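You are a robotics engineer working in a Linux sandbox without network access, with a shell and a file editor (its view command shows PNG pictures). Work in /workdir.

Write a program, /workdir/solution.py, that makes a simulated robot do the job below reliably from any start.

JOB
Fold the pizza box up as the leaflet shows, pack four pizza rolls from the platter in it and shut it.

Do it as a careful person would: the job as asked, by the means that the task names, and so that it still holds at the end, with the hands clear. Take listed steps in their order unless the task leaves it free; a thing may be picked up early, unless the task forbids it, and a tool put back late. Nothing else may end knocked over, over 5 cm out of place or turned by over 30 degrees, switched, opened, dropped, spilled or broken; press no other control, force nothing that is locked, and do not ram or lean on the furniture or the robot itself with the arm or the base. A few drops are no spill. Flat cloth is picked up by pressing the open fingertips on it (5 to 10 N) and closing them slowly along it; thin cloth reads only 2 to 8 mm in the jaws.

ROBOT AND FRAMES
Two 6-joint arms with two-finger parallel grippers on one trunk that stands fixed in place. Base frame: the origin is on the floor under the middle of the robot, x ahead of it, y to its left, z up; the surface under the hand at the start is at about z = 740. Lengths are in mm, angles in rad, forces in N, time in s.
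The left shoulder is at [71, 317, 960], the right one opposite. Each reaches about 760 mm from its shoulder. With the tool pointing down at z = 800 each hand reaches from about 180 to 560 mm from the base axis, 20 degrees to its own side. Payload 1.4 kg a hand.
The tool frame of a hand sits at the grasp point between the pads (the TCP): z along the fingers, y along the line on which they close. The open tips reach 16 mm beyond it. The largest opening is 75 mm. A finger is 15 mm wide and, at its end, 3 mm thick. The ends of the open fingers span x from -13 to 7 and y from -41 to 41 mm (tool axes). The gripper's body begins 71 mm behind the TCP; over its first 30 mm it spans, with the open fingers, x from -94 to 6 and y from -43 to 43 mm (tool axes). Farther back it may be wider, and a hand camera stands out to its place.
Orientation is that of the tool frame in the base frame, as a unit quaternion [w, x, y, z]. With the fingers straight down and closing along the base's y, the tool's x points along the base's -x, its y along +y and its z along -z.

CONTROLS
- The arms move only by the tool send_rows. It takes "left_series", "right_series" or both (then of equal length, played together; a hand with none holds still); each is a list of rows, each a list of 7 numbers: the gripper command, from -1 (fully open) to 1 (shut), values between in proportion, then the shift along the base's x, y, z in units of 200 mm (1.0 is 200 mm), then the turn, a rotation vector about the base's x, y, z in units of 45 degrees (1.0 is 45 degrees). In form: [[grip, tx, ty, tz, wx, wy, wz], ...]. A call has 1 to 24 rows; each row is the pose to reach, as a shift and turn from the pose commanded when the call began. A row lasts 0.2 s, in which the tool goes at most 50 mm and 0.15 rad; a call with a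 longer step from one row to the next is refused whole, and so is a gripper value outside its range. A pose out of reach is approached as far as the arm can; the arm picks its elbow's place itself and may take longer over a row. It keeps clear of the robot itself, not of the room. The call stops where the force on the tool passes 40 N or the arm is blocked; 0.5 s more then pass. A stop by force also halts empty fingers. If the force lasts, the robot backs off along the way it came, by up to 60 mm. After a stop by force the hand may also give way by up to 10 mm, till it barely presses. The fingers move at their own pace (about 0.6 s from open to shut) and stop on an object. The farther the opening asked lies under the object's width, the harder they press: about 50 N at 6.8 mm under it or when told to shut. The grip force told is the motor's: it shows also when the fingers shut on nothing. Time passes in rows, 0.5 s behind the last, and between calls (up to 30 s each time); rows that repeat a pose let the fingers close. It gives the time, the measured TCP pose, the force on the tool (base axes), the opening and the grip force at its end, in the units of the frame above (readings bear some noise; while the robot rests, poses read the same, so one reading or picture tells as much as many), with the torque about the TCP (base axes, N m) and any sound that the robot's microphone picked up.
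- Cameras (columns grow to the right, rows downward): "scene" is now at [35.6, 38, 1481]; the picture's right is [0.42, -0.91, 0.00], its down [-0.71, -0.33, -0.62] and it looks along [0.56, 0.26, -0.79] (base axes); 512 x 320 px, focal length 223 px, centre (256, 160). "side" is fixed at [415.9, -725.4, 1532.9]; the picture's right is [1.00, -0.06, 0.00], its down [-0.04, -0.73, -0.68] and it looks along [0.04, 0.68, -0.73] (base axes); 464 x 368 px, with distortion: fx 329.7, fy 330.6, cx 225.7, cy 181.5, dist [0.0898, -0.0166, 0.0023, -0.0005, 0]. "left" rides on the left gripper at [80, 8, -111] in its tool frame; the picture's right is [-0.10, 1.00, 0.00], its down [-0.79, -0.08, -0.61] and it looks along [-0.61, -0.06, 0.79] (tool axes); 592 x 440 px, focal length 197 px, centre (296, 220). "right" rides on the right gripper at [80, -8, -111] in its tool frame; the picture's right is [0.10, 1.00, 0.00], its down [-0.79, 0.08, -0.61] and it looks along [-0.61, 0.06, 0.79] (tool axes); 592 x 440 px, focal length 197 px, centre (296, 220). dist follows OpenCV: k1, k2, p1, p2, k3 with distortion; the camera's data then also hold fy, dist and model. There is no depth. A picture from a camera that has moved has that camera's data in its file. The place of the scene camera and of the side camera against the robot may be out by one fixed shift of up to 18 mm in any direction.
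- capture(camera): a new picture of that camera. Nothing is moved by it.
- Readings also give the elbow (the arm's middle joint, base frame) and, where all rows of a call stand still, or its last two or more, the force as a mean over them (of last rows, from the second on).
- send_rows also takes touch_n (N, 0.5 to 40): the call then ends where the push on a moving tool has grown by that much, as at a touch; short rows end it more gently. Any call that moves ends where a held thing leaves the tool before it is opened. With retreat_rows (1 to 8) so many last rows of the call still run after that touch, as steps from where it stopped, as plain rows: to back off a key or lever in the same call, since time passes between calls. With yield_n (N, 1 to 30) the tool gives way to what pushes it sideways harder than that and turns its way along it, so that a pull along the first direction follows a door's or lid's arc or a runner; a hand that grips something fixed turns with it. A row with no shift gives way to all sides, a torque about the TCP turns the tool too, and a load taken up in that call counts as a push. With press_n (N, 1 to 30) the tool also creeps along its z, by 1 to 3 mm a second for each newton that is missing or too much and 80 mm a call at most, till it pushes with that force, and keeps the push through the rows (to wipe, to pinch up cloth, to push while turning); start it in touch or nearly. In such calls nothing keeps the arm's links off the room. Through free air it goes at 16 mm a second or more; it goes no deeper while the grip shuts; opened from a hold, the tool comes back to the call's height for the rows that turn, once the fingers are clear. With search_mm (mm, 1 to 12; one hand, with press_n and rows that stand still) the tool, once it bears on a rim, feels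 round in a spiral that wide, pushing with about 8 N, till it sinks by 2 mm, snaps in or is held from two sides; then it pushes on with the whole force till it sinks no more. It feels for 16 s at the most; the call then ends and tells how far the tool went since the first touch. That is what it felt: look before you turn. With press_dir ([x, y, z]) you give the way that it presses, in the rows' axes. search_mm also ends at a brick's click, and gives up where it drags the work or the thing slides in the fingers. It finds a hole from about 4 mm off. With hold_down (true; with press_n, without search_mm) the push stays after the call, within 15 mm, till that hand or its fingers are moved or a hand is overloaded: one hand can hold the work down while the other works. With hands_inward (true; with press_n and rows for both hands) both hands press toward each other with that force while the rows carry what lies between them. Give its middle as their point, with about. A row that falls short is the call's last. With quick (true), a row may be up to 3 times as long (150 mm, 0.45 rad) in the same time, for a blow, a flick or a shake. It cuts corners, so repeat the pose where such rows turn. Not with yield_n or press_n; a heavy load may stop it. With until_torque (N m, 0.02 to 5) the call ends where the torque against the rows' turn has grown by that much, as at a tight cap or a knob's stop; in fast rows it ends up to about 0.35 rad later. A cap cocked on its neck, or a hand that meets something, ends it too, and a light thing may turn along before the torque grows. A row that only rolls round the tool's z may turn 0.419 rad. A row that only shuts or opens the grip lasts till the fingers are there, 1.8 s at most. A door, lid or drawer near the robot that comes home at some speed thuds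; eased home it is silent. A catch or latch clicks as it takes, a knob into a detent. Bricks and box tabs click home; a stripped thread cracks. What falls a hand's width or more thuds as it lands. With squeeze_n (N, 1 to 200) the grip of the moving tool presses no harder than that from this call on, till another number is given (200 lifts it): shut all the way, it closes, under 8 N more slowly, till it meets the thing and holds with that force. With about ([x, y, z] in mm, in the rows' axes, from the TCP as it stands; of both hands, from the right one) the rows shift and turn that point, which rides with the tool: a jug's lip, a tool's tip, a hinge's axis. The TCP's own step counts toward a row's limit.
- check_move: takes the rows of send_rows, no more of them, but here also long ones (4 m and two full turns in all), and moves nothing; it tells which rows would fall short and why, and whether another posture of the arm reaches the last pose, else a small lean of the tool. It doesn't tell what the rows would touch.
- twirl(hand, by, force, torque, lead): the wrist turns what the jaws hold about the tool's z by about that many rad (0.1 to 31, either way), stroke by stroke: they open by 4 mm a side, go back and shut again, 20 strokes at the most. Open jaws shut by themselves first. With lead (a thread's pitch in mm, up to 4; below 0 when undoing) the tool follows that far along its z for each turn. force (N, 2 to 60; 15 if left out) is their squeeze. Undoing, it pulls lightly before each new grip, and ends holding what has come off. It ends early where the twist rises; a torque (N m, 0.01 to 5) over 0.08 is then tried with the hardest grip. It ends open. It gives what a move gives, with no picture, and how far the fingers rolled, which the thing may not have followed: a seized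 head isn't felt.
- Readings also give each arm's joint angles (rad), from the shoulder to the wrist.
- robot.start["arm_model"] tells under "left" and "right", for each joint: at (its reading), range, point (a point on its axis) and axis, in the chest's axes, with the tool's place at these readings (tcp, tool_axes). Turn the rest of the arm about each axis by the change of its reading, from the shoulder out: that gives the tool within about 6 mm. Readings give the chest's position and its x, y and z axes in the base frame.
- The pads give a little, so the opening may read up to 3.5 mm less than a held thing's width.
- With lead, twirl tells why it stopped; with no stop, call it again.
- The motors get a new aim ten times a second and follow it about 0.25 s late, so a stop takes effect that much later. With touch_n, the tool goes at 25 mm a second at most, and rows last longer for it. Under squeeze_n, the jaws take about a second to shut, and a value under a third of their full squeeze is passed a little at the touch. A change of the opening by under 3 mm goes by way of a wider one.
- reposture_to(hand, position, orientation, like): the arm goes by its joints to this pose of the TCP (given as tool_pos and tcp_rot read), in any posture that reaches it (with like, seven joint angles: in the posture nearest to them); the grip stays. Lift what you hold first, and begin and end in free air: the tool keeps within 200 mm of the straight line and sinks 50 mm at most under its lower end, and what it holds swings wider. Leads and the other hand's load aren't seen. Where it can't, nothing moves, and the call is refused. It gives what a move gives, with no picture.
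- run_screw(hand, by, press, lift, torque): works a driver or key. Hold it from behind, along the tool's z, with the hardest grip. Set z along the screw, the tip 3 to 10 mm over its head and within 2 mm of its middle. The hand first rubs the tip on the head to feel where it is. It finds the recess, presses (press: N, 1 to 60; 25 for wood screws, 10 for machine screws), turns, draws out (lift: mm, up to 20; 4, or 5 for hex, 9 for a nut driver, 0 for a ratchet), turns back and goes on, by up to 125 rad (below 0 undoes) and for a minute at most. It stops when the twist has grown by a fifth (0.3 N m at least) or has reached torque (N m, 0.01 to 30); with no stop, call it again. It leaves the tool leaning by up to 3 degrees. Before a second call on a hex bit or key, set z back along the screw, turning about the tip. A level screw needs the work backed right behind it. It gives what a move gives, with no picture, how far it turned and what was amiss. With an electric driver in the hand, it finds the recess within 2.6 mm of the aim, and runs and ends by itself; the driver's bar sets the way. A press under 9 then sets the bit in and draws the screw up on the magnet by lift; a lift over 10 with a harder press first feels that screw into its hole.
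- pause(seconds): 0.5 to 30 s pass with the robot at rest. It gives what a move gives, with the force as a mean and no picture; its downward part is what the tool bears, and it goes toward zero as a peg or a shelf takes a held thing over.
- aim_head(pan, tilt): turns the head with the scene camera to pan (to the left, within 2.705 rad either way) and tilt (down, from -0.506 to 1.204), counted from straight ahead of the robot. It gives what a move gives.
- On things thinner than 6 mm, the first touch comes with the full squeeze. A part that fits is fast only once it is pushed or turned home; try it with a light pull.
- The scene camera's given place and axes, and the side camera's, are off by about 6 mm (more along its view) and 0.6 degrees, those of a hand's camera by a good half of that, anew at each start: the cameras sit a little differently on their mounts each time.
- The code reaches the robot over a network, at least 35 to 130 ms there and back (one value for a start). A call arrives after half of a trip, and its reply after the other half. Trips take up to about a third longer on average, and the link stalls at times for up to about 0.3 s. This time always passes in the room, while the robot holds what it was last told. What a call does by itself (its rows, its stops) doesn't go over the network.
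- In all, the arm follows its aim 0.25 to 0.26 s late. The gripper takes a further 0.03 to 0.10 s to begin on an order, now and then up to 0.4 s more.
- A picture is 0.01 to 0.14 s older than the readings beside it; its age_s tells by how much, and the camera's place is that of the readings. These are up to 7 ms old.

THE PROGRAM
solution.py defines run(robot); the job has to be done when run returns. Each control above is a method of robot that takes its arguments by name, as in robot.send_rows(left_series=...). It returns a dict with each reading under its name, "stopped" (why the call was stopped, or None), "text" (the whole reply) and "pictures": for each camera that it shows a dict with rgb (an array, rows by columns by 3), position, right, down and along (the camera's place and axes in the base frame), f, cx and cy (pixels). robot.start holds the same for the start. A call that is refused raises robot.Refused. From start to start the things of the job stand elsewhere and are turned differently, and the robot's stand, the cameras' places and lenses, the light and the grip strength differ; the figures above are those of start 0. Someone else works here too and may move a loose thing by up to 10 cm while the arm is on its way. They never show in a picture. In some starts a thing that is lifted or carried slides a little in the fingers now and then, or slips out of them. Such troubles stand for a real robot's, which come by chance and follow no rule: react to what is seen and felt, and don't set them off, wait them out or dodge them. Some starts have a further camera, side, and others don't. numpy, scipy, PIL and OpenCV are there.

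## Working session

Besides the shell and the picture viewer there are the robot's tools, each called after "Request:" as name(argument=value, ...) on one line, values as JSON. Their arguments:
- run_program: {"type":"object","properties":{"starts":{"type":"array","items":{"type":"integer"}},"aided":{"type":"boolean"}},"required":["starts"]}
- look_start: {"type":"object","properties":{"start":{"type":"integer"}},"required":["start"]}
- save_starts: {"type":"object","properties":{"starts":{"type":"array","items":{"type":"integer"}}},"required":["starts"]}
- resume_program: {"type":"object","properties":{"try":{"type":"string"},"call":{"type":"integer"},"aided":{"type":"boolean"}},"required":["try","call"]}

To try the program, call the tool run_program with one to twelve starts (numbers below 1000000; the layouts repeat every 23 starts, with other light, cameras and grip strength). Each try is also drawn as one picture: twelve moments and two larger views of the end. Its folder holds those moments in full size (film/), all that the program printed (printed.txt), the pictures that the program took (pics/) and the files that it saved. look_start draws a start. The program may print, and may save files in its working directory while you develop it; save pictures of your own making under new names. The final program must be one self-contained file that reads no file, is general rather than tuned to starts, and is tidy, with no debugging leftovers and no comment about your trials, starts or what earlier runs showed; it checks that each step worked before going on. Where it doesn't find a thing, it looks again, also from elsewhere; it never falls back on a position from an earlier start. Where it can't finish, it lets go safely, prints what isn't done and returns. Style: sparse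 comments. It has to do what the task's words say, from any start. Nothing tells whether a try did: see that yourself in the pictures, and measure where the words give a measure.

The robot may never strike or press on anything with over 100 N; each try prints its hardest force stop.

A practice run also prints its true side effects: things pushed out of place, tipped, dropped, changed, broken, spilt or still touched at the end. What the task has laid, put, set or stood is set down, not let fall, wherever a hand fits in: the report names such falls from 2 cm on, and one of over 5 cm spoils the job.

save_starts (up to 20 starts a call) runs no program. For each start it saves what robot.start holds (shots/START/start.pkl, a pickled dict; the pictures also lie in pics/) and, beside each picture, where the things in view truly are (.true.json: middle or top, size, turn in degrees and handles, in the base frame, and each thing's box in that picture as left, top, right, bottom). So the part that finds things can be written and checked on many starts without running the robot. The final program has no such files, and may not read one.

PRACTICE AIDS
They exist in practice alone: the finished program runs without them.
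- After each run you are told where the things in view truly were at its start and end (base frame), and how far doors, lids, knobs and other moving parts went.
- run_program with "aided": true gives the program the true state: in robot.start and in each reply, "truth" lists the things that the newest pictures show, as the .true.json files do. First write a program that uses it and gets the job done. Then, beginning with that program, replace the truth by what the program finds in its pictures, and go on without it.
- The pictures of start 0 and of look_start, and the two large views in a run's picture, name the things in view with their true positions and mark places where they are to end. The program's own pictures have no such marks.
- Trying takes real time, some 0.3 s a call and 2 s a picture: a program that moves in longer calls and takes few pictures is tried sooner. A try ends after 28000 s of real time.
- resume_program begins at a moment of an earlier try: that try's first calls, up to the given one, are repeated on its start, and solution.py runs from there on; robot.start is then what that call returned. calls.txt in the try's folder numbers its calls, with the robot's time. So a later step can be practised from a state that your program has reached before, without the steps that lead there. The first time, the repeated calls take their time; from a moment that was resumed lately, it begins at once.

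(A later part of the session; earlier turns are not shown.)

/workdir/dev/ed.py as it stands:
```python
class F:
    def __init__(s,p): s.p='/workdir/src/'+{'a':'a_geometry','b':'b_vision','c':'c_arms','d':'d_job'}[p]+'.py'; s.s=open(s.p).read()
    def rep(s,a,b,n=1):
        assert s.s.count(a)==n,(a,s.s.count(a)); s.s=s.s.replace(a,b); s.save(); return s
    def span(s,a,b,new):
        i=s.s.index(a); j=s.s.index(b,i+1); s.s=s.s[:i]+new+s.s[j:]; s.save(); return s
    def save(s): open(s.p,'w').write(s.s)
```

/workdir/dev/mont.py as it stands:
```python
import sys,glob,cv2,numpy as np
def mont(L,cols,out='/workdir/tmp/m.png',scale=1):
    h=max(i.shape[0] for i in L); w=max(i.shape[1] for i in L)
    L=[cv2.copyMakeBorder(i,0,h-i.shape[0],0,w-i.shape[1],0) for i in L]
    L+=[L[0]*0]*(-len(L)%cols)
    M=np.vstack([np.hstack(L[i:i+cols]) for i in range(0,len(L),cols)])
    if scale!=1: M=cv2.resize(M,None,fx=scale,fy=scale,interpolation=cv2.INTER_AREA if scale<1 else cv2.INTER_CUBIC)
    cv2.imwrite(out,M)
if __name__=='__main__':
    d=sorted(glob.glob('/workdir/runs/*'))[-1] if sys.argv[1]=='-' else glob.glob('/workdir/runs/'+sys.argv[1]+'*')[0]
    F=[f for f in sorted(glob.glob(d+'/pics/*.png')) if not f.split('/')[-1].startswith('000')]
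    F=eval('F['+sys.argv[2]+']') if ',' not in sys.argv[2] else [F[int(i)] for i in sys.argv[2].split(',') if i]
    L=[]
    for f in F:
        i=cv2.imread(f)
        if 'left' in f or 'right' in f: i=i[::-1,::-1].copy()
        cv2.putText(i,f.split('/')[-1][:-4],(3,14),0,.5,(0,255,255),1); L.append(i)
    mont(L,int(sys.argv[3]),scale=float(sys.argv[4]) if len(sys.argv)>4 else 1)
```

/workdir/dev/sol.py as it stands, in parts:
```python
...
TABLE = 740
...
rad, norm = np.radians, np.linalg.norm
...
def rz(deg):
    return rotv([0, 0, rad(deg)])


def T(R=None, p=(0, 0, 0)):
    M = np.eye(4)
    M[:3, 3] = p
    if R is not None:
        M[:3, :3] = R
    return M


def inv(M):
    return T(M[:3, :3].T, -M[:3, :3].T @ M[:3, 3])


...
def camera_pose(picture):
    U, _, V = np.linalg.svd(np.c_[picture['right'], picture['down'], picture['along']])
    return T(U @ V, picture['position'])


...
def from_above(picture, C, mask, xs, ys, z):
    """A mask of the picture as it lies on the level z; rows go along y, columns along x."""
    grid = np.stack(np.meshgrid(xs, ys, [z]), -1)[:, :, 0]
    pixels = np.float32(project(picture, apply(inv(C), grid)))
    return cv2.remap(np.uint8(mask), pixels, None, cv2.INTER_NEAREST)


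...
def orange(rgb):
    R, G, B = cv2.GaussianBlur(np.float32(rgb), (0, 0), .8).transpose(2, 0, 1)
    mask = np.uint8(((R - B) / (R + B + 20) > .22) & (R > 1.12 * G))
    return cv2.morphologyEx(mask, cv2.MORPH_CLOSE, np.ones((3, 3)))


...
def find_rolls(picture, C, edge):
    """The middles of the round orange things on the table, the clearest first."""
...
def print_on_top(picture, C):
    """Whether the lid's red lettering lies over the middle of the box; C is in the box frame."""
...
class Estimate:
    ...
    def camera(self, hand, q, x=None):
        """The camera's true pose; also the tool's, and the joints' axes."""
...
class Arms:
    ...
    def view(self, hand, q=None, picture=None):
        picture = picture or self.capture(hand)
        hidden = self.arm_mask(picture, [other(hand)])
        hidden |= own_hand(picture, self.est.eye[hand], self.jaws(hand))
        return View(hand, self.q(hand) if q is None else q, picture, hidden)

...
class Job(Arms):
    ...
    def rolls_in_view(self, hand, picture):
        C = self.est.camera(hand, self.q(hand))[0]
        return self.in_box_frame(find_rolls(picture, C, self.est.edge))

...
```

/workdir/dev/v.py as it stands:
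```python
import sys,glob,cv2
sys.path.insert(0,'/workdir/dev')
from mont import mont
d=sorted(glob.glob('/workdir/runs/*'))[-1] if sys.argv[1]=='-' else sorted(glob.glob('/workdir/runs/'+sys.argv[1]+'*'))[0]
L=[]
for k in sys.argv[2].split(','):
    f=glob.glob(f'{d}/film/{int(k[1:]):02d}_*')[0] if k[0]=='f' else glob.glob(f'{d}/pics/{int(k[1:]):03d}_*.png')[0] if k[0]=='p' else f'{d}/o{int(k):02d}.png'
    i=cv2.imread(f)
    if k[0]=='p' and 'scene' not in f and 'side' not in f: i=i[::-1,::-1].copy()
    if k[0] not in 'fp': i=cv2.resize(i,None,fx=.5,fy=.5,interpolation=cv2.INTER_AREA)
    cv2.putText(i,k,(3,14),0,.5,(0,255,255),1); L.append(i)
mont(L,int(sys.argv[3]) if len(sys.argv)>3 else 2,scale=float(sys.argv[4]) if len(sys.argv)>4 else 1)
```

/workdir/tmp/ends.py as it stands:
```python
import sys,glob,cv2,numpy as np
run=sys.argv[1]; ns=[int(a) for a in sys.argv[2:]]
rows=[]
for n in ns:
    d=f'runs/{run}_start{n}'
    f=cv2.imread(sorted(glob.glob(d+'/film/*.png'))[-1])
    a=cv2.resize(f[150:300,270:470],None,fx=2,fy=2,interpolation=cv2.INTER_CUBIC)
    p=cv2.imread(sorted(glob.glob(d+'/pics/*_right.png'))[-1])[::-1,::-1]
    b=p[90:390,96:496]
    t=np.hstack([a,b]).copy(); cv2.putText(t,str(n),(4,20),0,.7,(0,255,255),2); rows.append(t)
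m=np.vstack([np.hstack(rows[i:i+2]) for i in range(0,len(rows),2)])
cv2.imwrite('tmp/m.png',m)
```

View /workdir/tmp/m157.png

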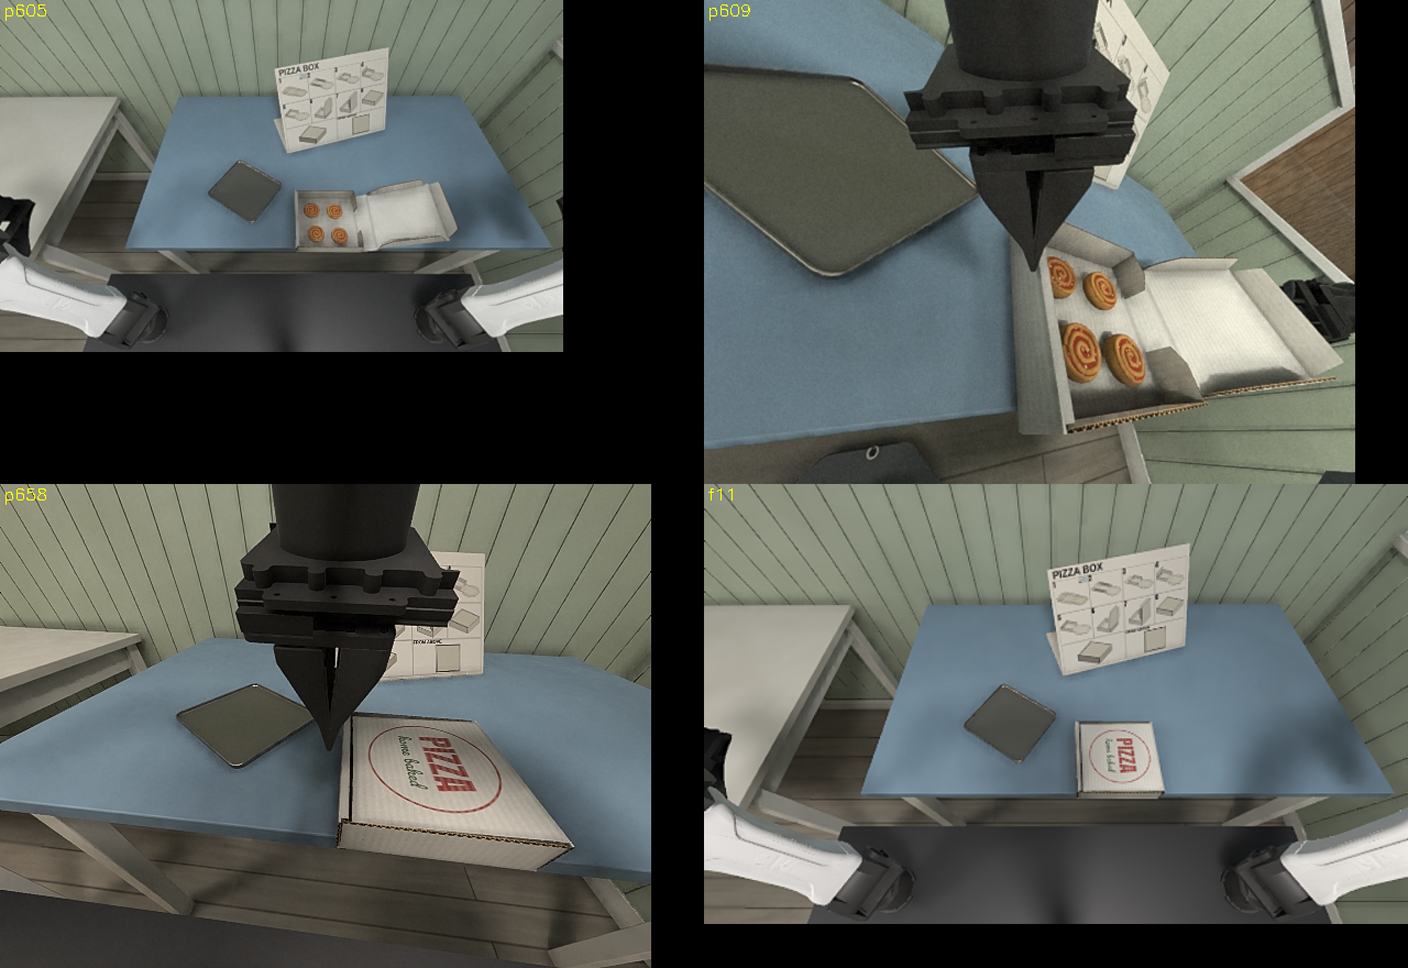

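```bash
cd /workdir; python3 dev/v.py 088_start156 p552,p554,p576,p578,p602,p605,p616,p630,p635,p638,p688,p695 4 .75; cp tmp/m.png tmp/m156.png; python3 tmp/ends.py 088 151 152 153 154 155 157; cp tmp/m.png tmp/mA.png;  python3 tmp/ends.py 088 158 159 160 157; cp tmp/m.png tmp/mB.png
```

```text
(no output)
```

View /workdir/tmp/m156.png

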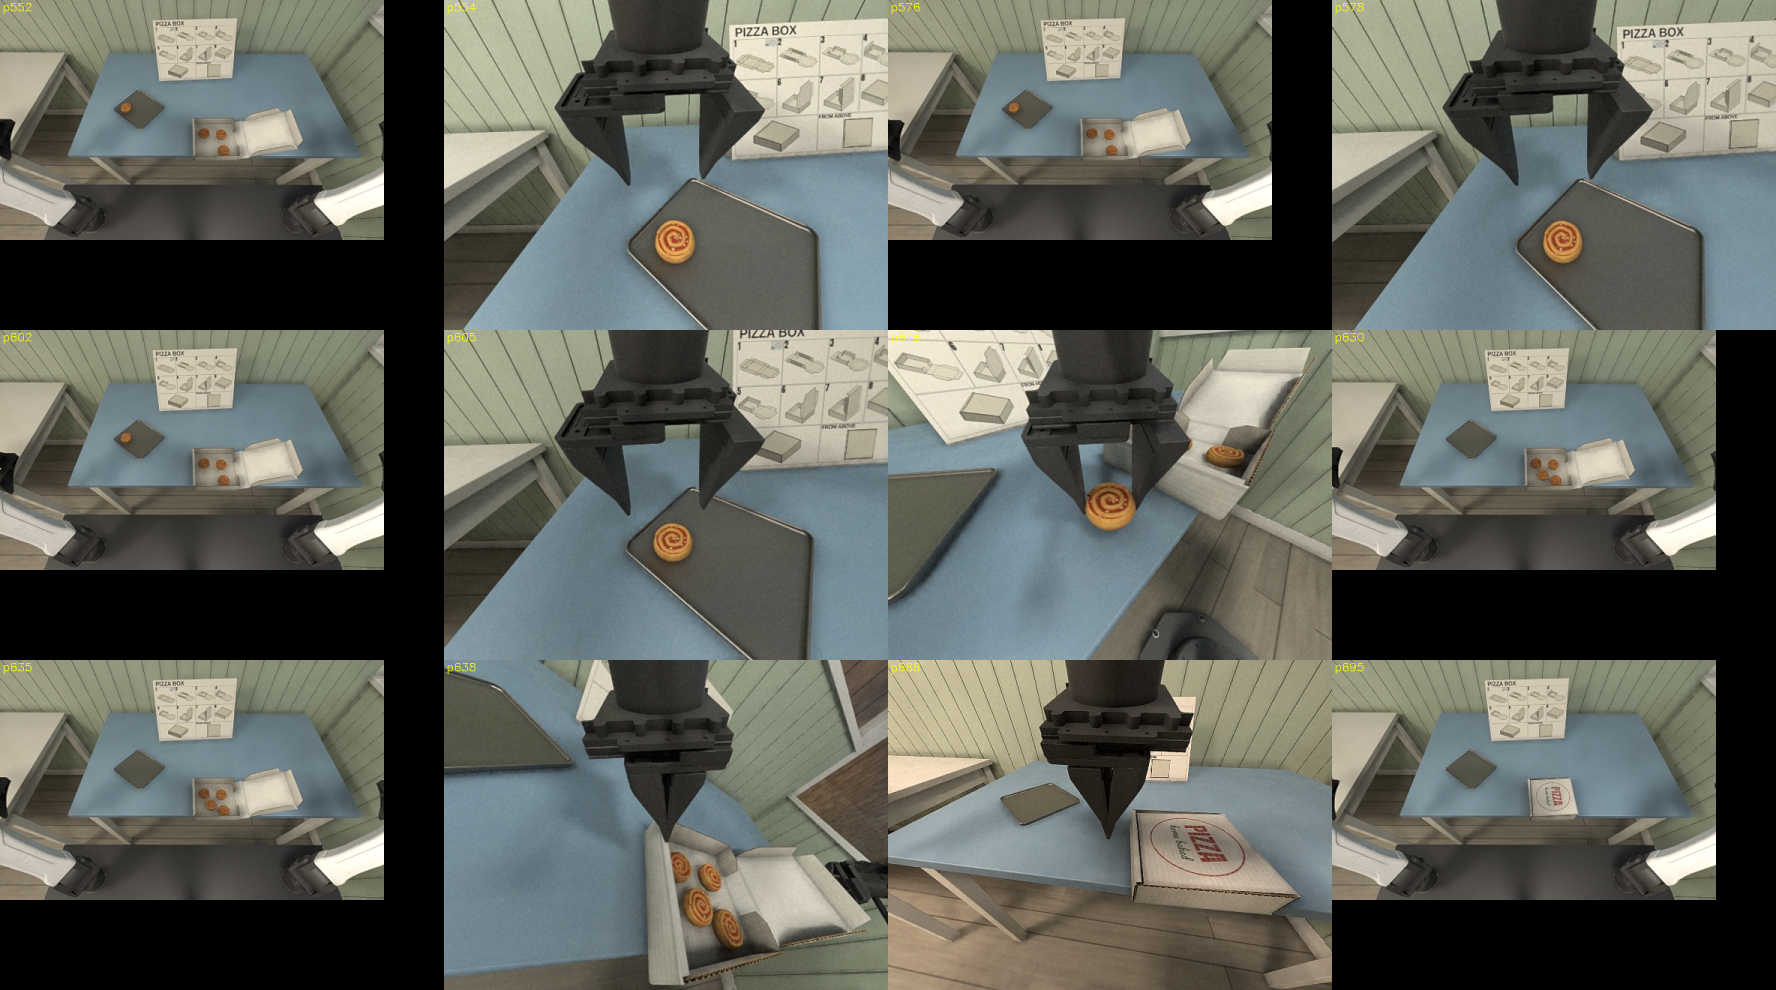

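View /workdir/tmp/mA.png

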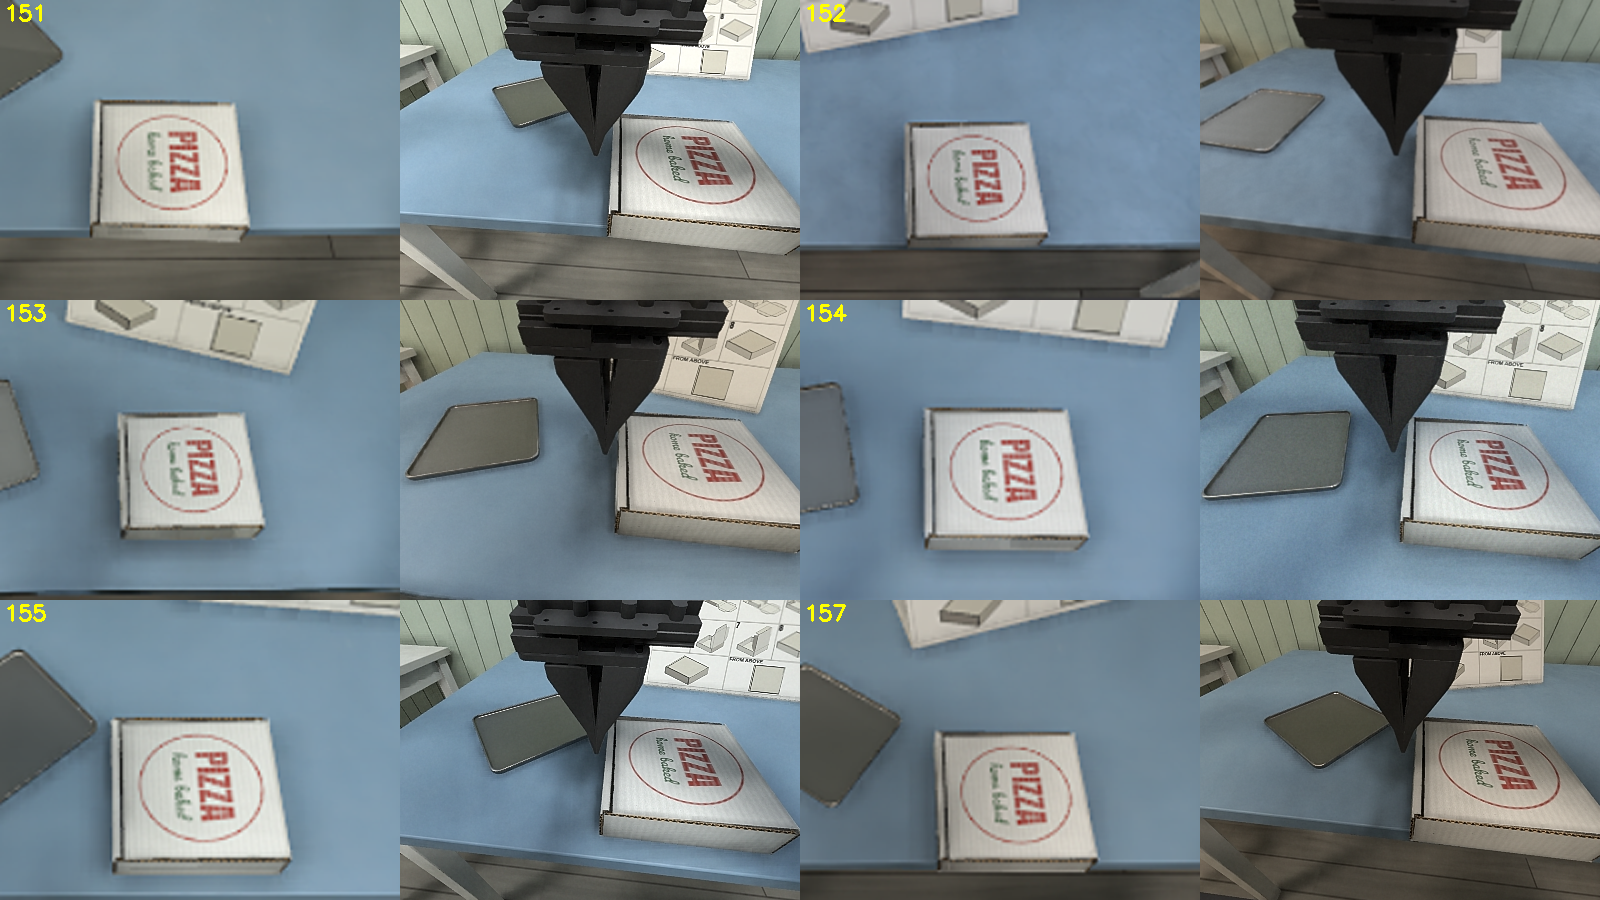

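View /workdir/tmp/mB.png

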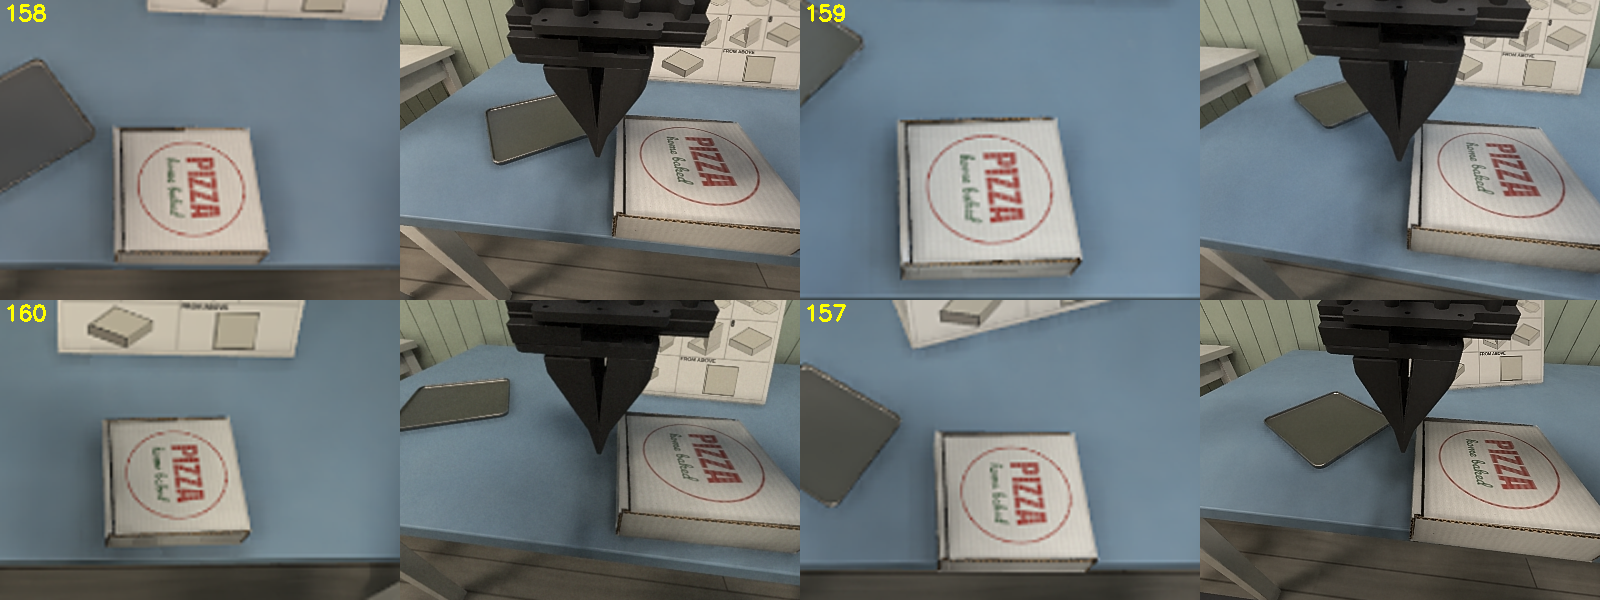

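```bash
cd /workdir; grep -n "def find_rolls" -A32 src/b_vision.py; grep -n "def from_above" -A10 src/b_vision.py; cat runs/088_start156/pics/688_right.json | head -c 900; cat > tmp/ck.py <<'E'
import sys,json,glob; sys.path.insert(0,'dev')
from sol import *
def load(f):
    p=json.load(open(f[:-3]+'json')); p=p.get('camera',p) if isinstance(p.get('camera'),dict) else p
    p['rgb']=cv2.imread(f)[...,::-1].copy(); return p
for k in ('688_right','690_right','695_scene','635_scene'):
    p=load(f'runs/088_start156/pics/{k}.png'); C=camera_pose(p)
    print(k,[np.round(r) for r in find_rolls(p,C,330)])
    gx,gy=np.arange(280,560,2.),np.arange(-220,60,2.)
    R,G=(np.float32(from_above(p,C,p['rgb'][...,c],gx,gy,TABLE+50)) for c in (0,1))
    red=(R-G)/(R+G+10); im=np.dstack([from_above(p,C,p['rgb'][...,c],gx,gy,TABLE+50) for c in (2,1,0)])
    cv2.imwrite(f'tmp/ck_{k}.png',np.hstack([im,np.dstack([np.uint8(np.clip(red*800,0,255))]*3)]))
cv2.imwrite('tmp/m.png',cv2.resize(np.vstack([cv2.imread(f'tmp/ck_{k}.png') for k in ('688_right','690_right','695_scene')]),None,fx=2,fy=2))
E
python3 tmp/ck.py
```

```text
66:def find_rolls(picture, C, edge):
67-    """The middles of the round orange things on the table, the clearest first."""
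68-    xs, ys = np.arange(edge - 40, 800, 2.), np.arange(-500, 620, 2.)
69-    mask = np.float32(from_above(picture, C, orange(picture['rgb']), xs, ys, TABLE + 14))
70-    y, x = np.mgrid[-17:18, -17:18] * 2.
71-    disc, ring = np.hypot(x, y) <= 25, abs(np.hypot(x, y) - 32) <= 2
72-    match = cv2.filter2D(mask, -1, disc / disc.sum() - .5 * ring / ring.sum())
73-    match, found = cv2.GaussianBlur(match, (0, 0), 2), []
74-    while match.max() > .45 and len(found) < 8:
75-        row, column = np.unravel_index(match.argmax(), match.shape)
76-        found.append(np.array([xs[column], ys[row]]))
77-        cv2.circle(match, (int(column), int(row)), 20, 0, -1)
78-    return found
79-
80-
81-def print_on_top(picture, C):
82-    """Whether the lid's red lettering lies over the middle of the box; C is in the box frame."""
83-    grid = np.arange(-60, 61, 2.)
84-    R, G = (np.float32(from_above(picture, C, picture['rgb'][..., k], grid, grid, 50))
85-            for k in (0, 1))
86-    redness = (R - G) / (R + G + 10)
87-    rows, _ = np.nonzero(redness - np.median(redness) > .1)
88-    return len(rows) > 150 and abs(grid[rows].mean()) < 16
89-
90-
91-def card_and_ring(angles):
92-    """Points on the card, and points on the table around it."""
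93-    F, on, footprint = frames(angles), [], np.zeros((340, 640), np.uint8)
94-    grid = np.stack(np.meshgrid(np.arange(-396, 240, 16), np.arange(-168, 169, 16), [0]), -1)
95-    grid = grid.reshape(-1, 3)
96-    for name, (normals, offsets) in zip(NAMES, HULLS):
97-        on.append(apply(F[name], grid[(grid[:, :2] @ normals.T - offsets).max(1) < -3]))
98-        outline = apply(F[name], [(*corner, 0) for corner in PANELS[name][3]])
16:def from_above(picture, C, mask, xs, ys, z):
17-    """A mask of the picture as it lies on the level z; rows go along y, columns along x."""
18-    grid = np.stack(np.meshgrid(xs, ys, [z]), -1)[:, :, 0]
19-    pixels = np.float32(project(picture, apply(inv(C), grid)))
20-    return cv2.remap(np.uint8(mask), pixels, None, cv2.INTER_NEAREST)
21-
22-
23-def table_and_card(rgb):
24-    """Masks of the blue table and of whitish things, whatever the colour cast."""
25-    R, G, B = cv2.GaussianBlur(np.float32(rgb), (0, 0), 1.2).transpose(2, 0, 1)
26-    level = np.percentile(R, 97)
{"position": [182.2, -1.3, 970.9], "right": [-0.1853, 0.9824, -0.02], "down": [0.5764, 0.1251, 0.8075], "along": [0.7959, 0.138, -0.5895], "f": 197.3, "cx": 296.0, "cy": 220.0, "age_s": 0.112}688_right [array([ 502., -162.]), array([ 422., -164.])]
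690_right [array([ 516., -186.])]
695_scene []
635_scene [array([ 420., -134.]), array([ 340., -138.]), array([368., -84.]), array([426., -56.])]
```

View /workdir/tmp/m.png

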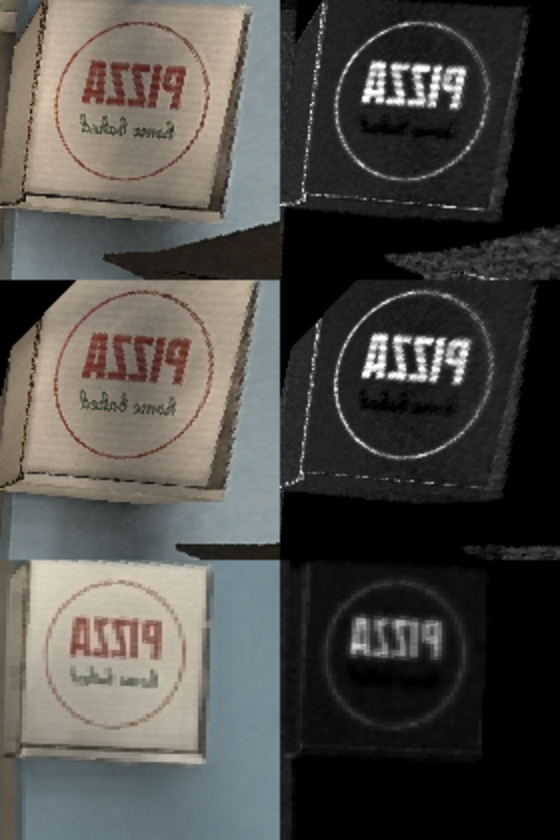

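```bash
cd /workdir; grep -n "def orange" -A8 src/b_vision.py; cat > tmp/e2.py <<'E'
import sys; sys.path.insert(0,'dev')
from ed import F
b=F('b')
b.rep('''def card_and_ring(angles):''','''def balanced(picture, C):
    """The picture without its colour cast, by the card of the box; C is in the box frame."""
    grid, rgb = np.arange(-80, 81, 2.), picture['rgb']
    white = np.percentile(from_above(picture, C, rgb, grid, grid, 50), 85, axis=(0, 1)) + 1
    return dict(picture, rgb=np.uint8(np.minimum(rgb * white.mean() / white, 255)))


def card_and_ring(angles):''')
f=F('d')
f.rep('''            rolls = [xy for xy in self.rolls_in_view(RIGHT, view.picture) if abs(xy).max() < 90]
            C = inv(self.box) @ self.est.camera(RIGHT, view.q)[0]
            if not rolls and print_on_top(view.picture, C):
''','''            C = inv(self.box) @ self.est.camera(RIGHT, view.q)[0]
            rolls = self.rolls_in_view(RIGHT, balanced(view.picture, C))
            if all(abs(xy).max() > 90 for xy in rolls) and print_on_top(view.picture, C):
''')
f.rep('''        roll = next((xy for xy in seen if norm(xy - roll) < 30), None)
''','''        roll = min((xy for xy in seen if norm(xy - roll) < 42), key=lambda xy: norm(xy - roll),
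                   default=None)
''')
E
python3 tmp/e2.py; dev/mk final; cat > tmp/ck2.py <<'E'
import sys,json,glob,os; sys.path.insert(0,'dev'); sys.dont_write_bytecode=True
from sol import *
def load(f):
    p=json.load(open(f[:-3]+'json')); p['rgb']=cv2.imread(f)[...,::-1].copy(); return p
def score(p,C,c):
    xs,ys=np.arange(c[0]-130,c[0]+150,2.),np.arange(c[1]-130,c[1]+130,2.)
    mask=np.float32(from_above(p,C,orange(p['rgb']),xs,ys,TABLE+14)); y,x=np.mgrid[-17:18,-17:18]*2.
    d,r=np.hypot(x,y)<=25,abs(np.hypot(x,y)-32)<=2
    return round(float(cv2.GaussianBlur(cv2.filter2D(mask,-1,d/d.sum()-.5*r/r.sum()),(0,0),2).max()),2)
def test(f,back):
    p=load(f); C=camera_pose(p)
    sc=[g for g in sorted(glob.glob(os.path.dirname(f)+'/*_scene.png')) if g<f]
    for g in sc[::-1]:
        s=load(g); R=[r for r in find_rolls(s,camera_pose(s),250) if r[1]<30]
        if len(R)>=3: break
    else: return None
    c=np.mean(R,0); B=T(rz(90),[*c,TABLE])
    return score(p,C,c),score(balanced(p,inv(B)@C),C,c)
for d in sorted(glob.glob('runs/08[568]_start*')):
    Rr=sorted(glob.glob(d+'/pics/*_right.png')); L=sorted(glob.glob(d+'/pics/*_left.png'))
    if '156' in d: Rr=[d+'/pics/688_right.png',d+'/pics/690_right.png']; print('  690',test(Rr[1],0)); Rr=Rr[:1]
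    print(d[-3:],'shut',test(Rr[-1],0),'open',test(L[-1],0))
E
OMP_NUM_THREADS=1 python3 tmp/ck2.py
```

```text
35:def orange(rgb):
36-    R, G, B = cv2.GaussianBlur(np.float32(rgb), (0, 0), .8).transpose(2, 0, 1)
37-    mask = np.uint8(((R - B) / (R + B + 20) > .22) & (R > 1.12 * G))
38-    return cv2.morphologyEx(mask, cv2.MORPH_CLOSE, np.ones((3, 3)))
39-
40-
41-def table_edge(picture, C):
42-    xs = np.arange(170, 520, 2.)
43-    blue = from_above(picture, C, table_and_card(picture['rgb'])[0], xs,
116 shut (0.4, 0.22) open (0.81, 0.82)
117 shut (0.25, 0.16) open (0.83, 0.83)
118 shut (0.27, 0.21) open (0.83, 0.83)
119 shut (0.19, 0.14) open (0.8, 0.8)
120 shut (0.19, 0.15) open (0.84, 0.84)
121 shut (0.08, 0.14) open (0.83, 0.82)
122 shut (0.18, 0.13) open (0.79, 0.8)
123 shut (0.28, 0.27) open (0.79, 0.77)
124 shut (0.11, 0.21) open (0.78, 0.77)
125 shut (0.16, 0.18) open (0.81, 0.81)
126 shut (0.12, 0.15) open (0.83, 0.83)
127 shut (0.14, 0.15) open (0.81, 0.81)
128 shut (0.09, 0.07) open (0.79, 0.8)
129 shut (0.07, 0.14) open (0.81, 0.79)
130 shut (0.06, 0.13) open (0.85, 0.85)
131 shut (0.11, 0.15) open (0.79, 0.8)
132 shut (0.87, 0.84) open (0.82, 0.82)
133 shut (0.19, 0.16) open (0.84, 0.84)
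134 shut (0.81, 0.81) open (0.84, 0.84)
135 shut (0.15, 0.14) open (0.8, 0.79)
136 shut (0.18, 0.11) open (0.78, 0.79)
137 shut (0.06, 0.08) open (0.81, 0.82)
138 shut (0.29, 0.17) open (0.82, 0.81)
139 shut (0.25, 0.08) open (0.82, 0.82)
151 shut (0.23, 0.19) open (0.79, 0.8)
152 shut (0.19, 0.1) open (0.79, 0.79)
153 shut (0.29, 0.17) open (0.82, 0.82)
154 shut (0.13, 0.14) open (0.82, 0.82)
155 shut (0.18, 0.22) open (0.8, 0.8)
  690 (0.49, 0.24)
156 shut (0.5, 0.22) open (0.83, 0.83)
157 shut (0.42, 0.25) open (0.82, 0.82)
158 shut (0.32, 0.17) open (0.79, 0.79)
159 shut (0.2, 0.13) open (0.8, 0.8)
160 shut (0.26, 0.13) open (0.83, 0.84)
```

```bash
cd /workdir; grep -n "class View" -A12 solution.py; diff tmp/solution_088.py solution.py; cp solution.py tmp/solution_089.py; awk 'length>100' solution.py | wc -l; OMP_NUM_THREADS=1 timeout 60 python3 -u dev/dry.py 5 | tail -3
```

```text
593:class View:
594-    """A picture of a hand's camera, made ready for finding the card's edges."""
595-
596-    def __init__(self, hand, q, picture, hidden):
597-        self.hand, self.q, self.picture, self.hidden = hand, q, picture, hidden
598-        rgb = np.float32(picture['rgb'])
599-        R, _, B = cv2.GaussianBlur(rgb, (0, 0), 1).transpose(2, 0, 1)
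600-        cast = np.median((B / (R + 1))[-40:-5, 270:320])
601-        blue = np.maximum(B / cast - 1.06 * R, 0)
602-        self.grey = np.maximum(cv2.GaussianBlur(rgb[..., 0], (0, 0), .7) - 1.3 * blue, 0)
603-        dark = np.uint8((blue < .12 * R + 1) & (rgb.max(2) < .42 * np.percentile(self.grey, 85)))
604-        dark = cv2.morphologyEx(dark, cv2.MORPH_OPEN, np.ones((6, 6)))
605-        rolls = cv2.morphologyEx(orange(rgb), cv2.MORPH_OPEN, np.ones((13, 13)))
463a464,470
> def balanced(picture, C):
>     """The picture without its colour cast, by the card of the box; C is in the box frame."""
>     grid, rgb = np.arange(-80, 81, 2.), picture['rgb']
>     white = np.percentile(from_above(picture, C, rgb, grid, grid, 50), 85, axis=(0, 1)) + 1
>     return dict(picture, rgb=np.uint8(np.minimum(rgb * white.mean() / white, 255)))
> 
> 
1830c1837,1838
<         roll = next((xy for xy in seen if norm(xy - roll) < 30), None)
---
>         roll = min((xy for xy in seen if norm(xy - roll) < 42), key=lambda xy: norm(xy - roll),
>                    default=None)
1955d1962
<             rolls = [xy for xy in self.rolls_in_view(RIGHT, view.picture) if abs(xy).max() < 90]
1957c1964,1965
<             if not rolls and print_on_top(view.picture, C):
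---
>             rolls = self.rolls_in_view(RIGHT, balanced(view.picture, C))
>             if all(abs(xy).max() > 90 for xy in rolls) and print_on_top(view.picture, C):
0
  shift [ 360. -110.] 0
All done.
  calls 326 rows 1683 cpu 11
```

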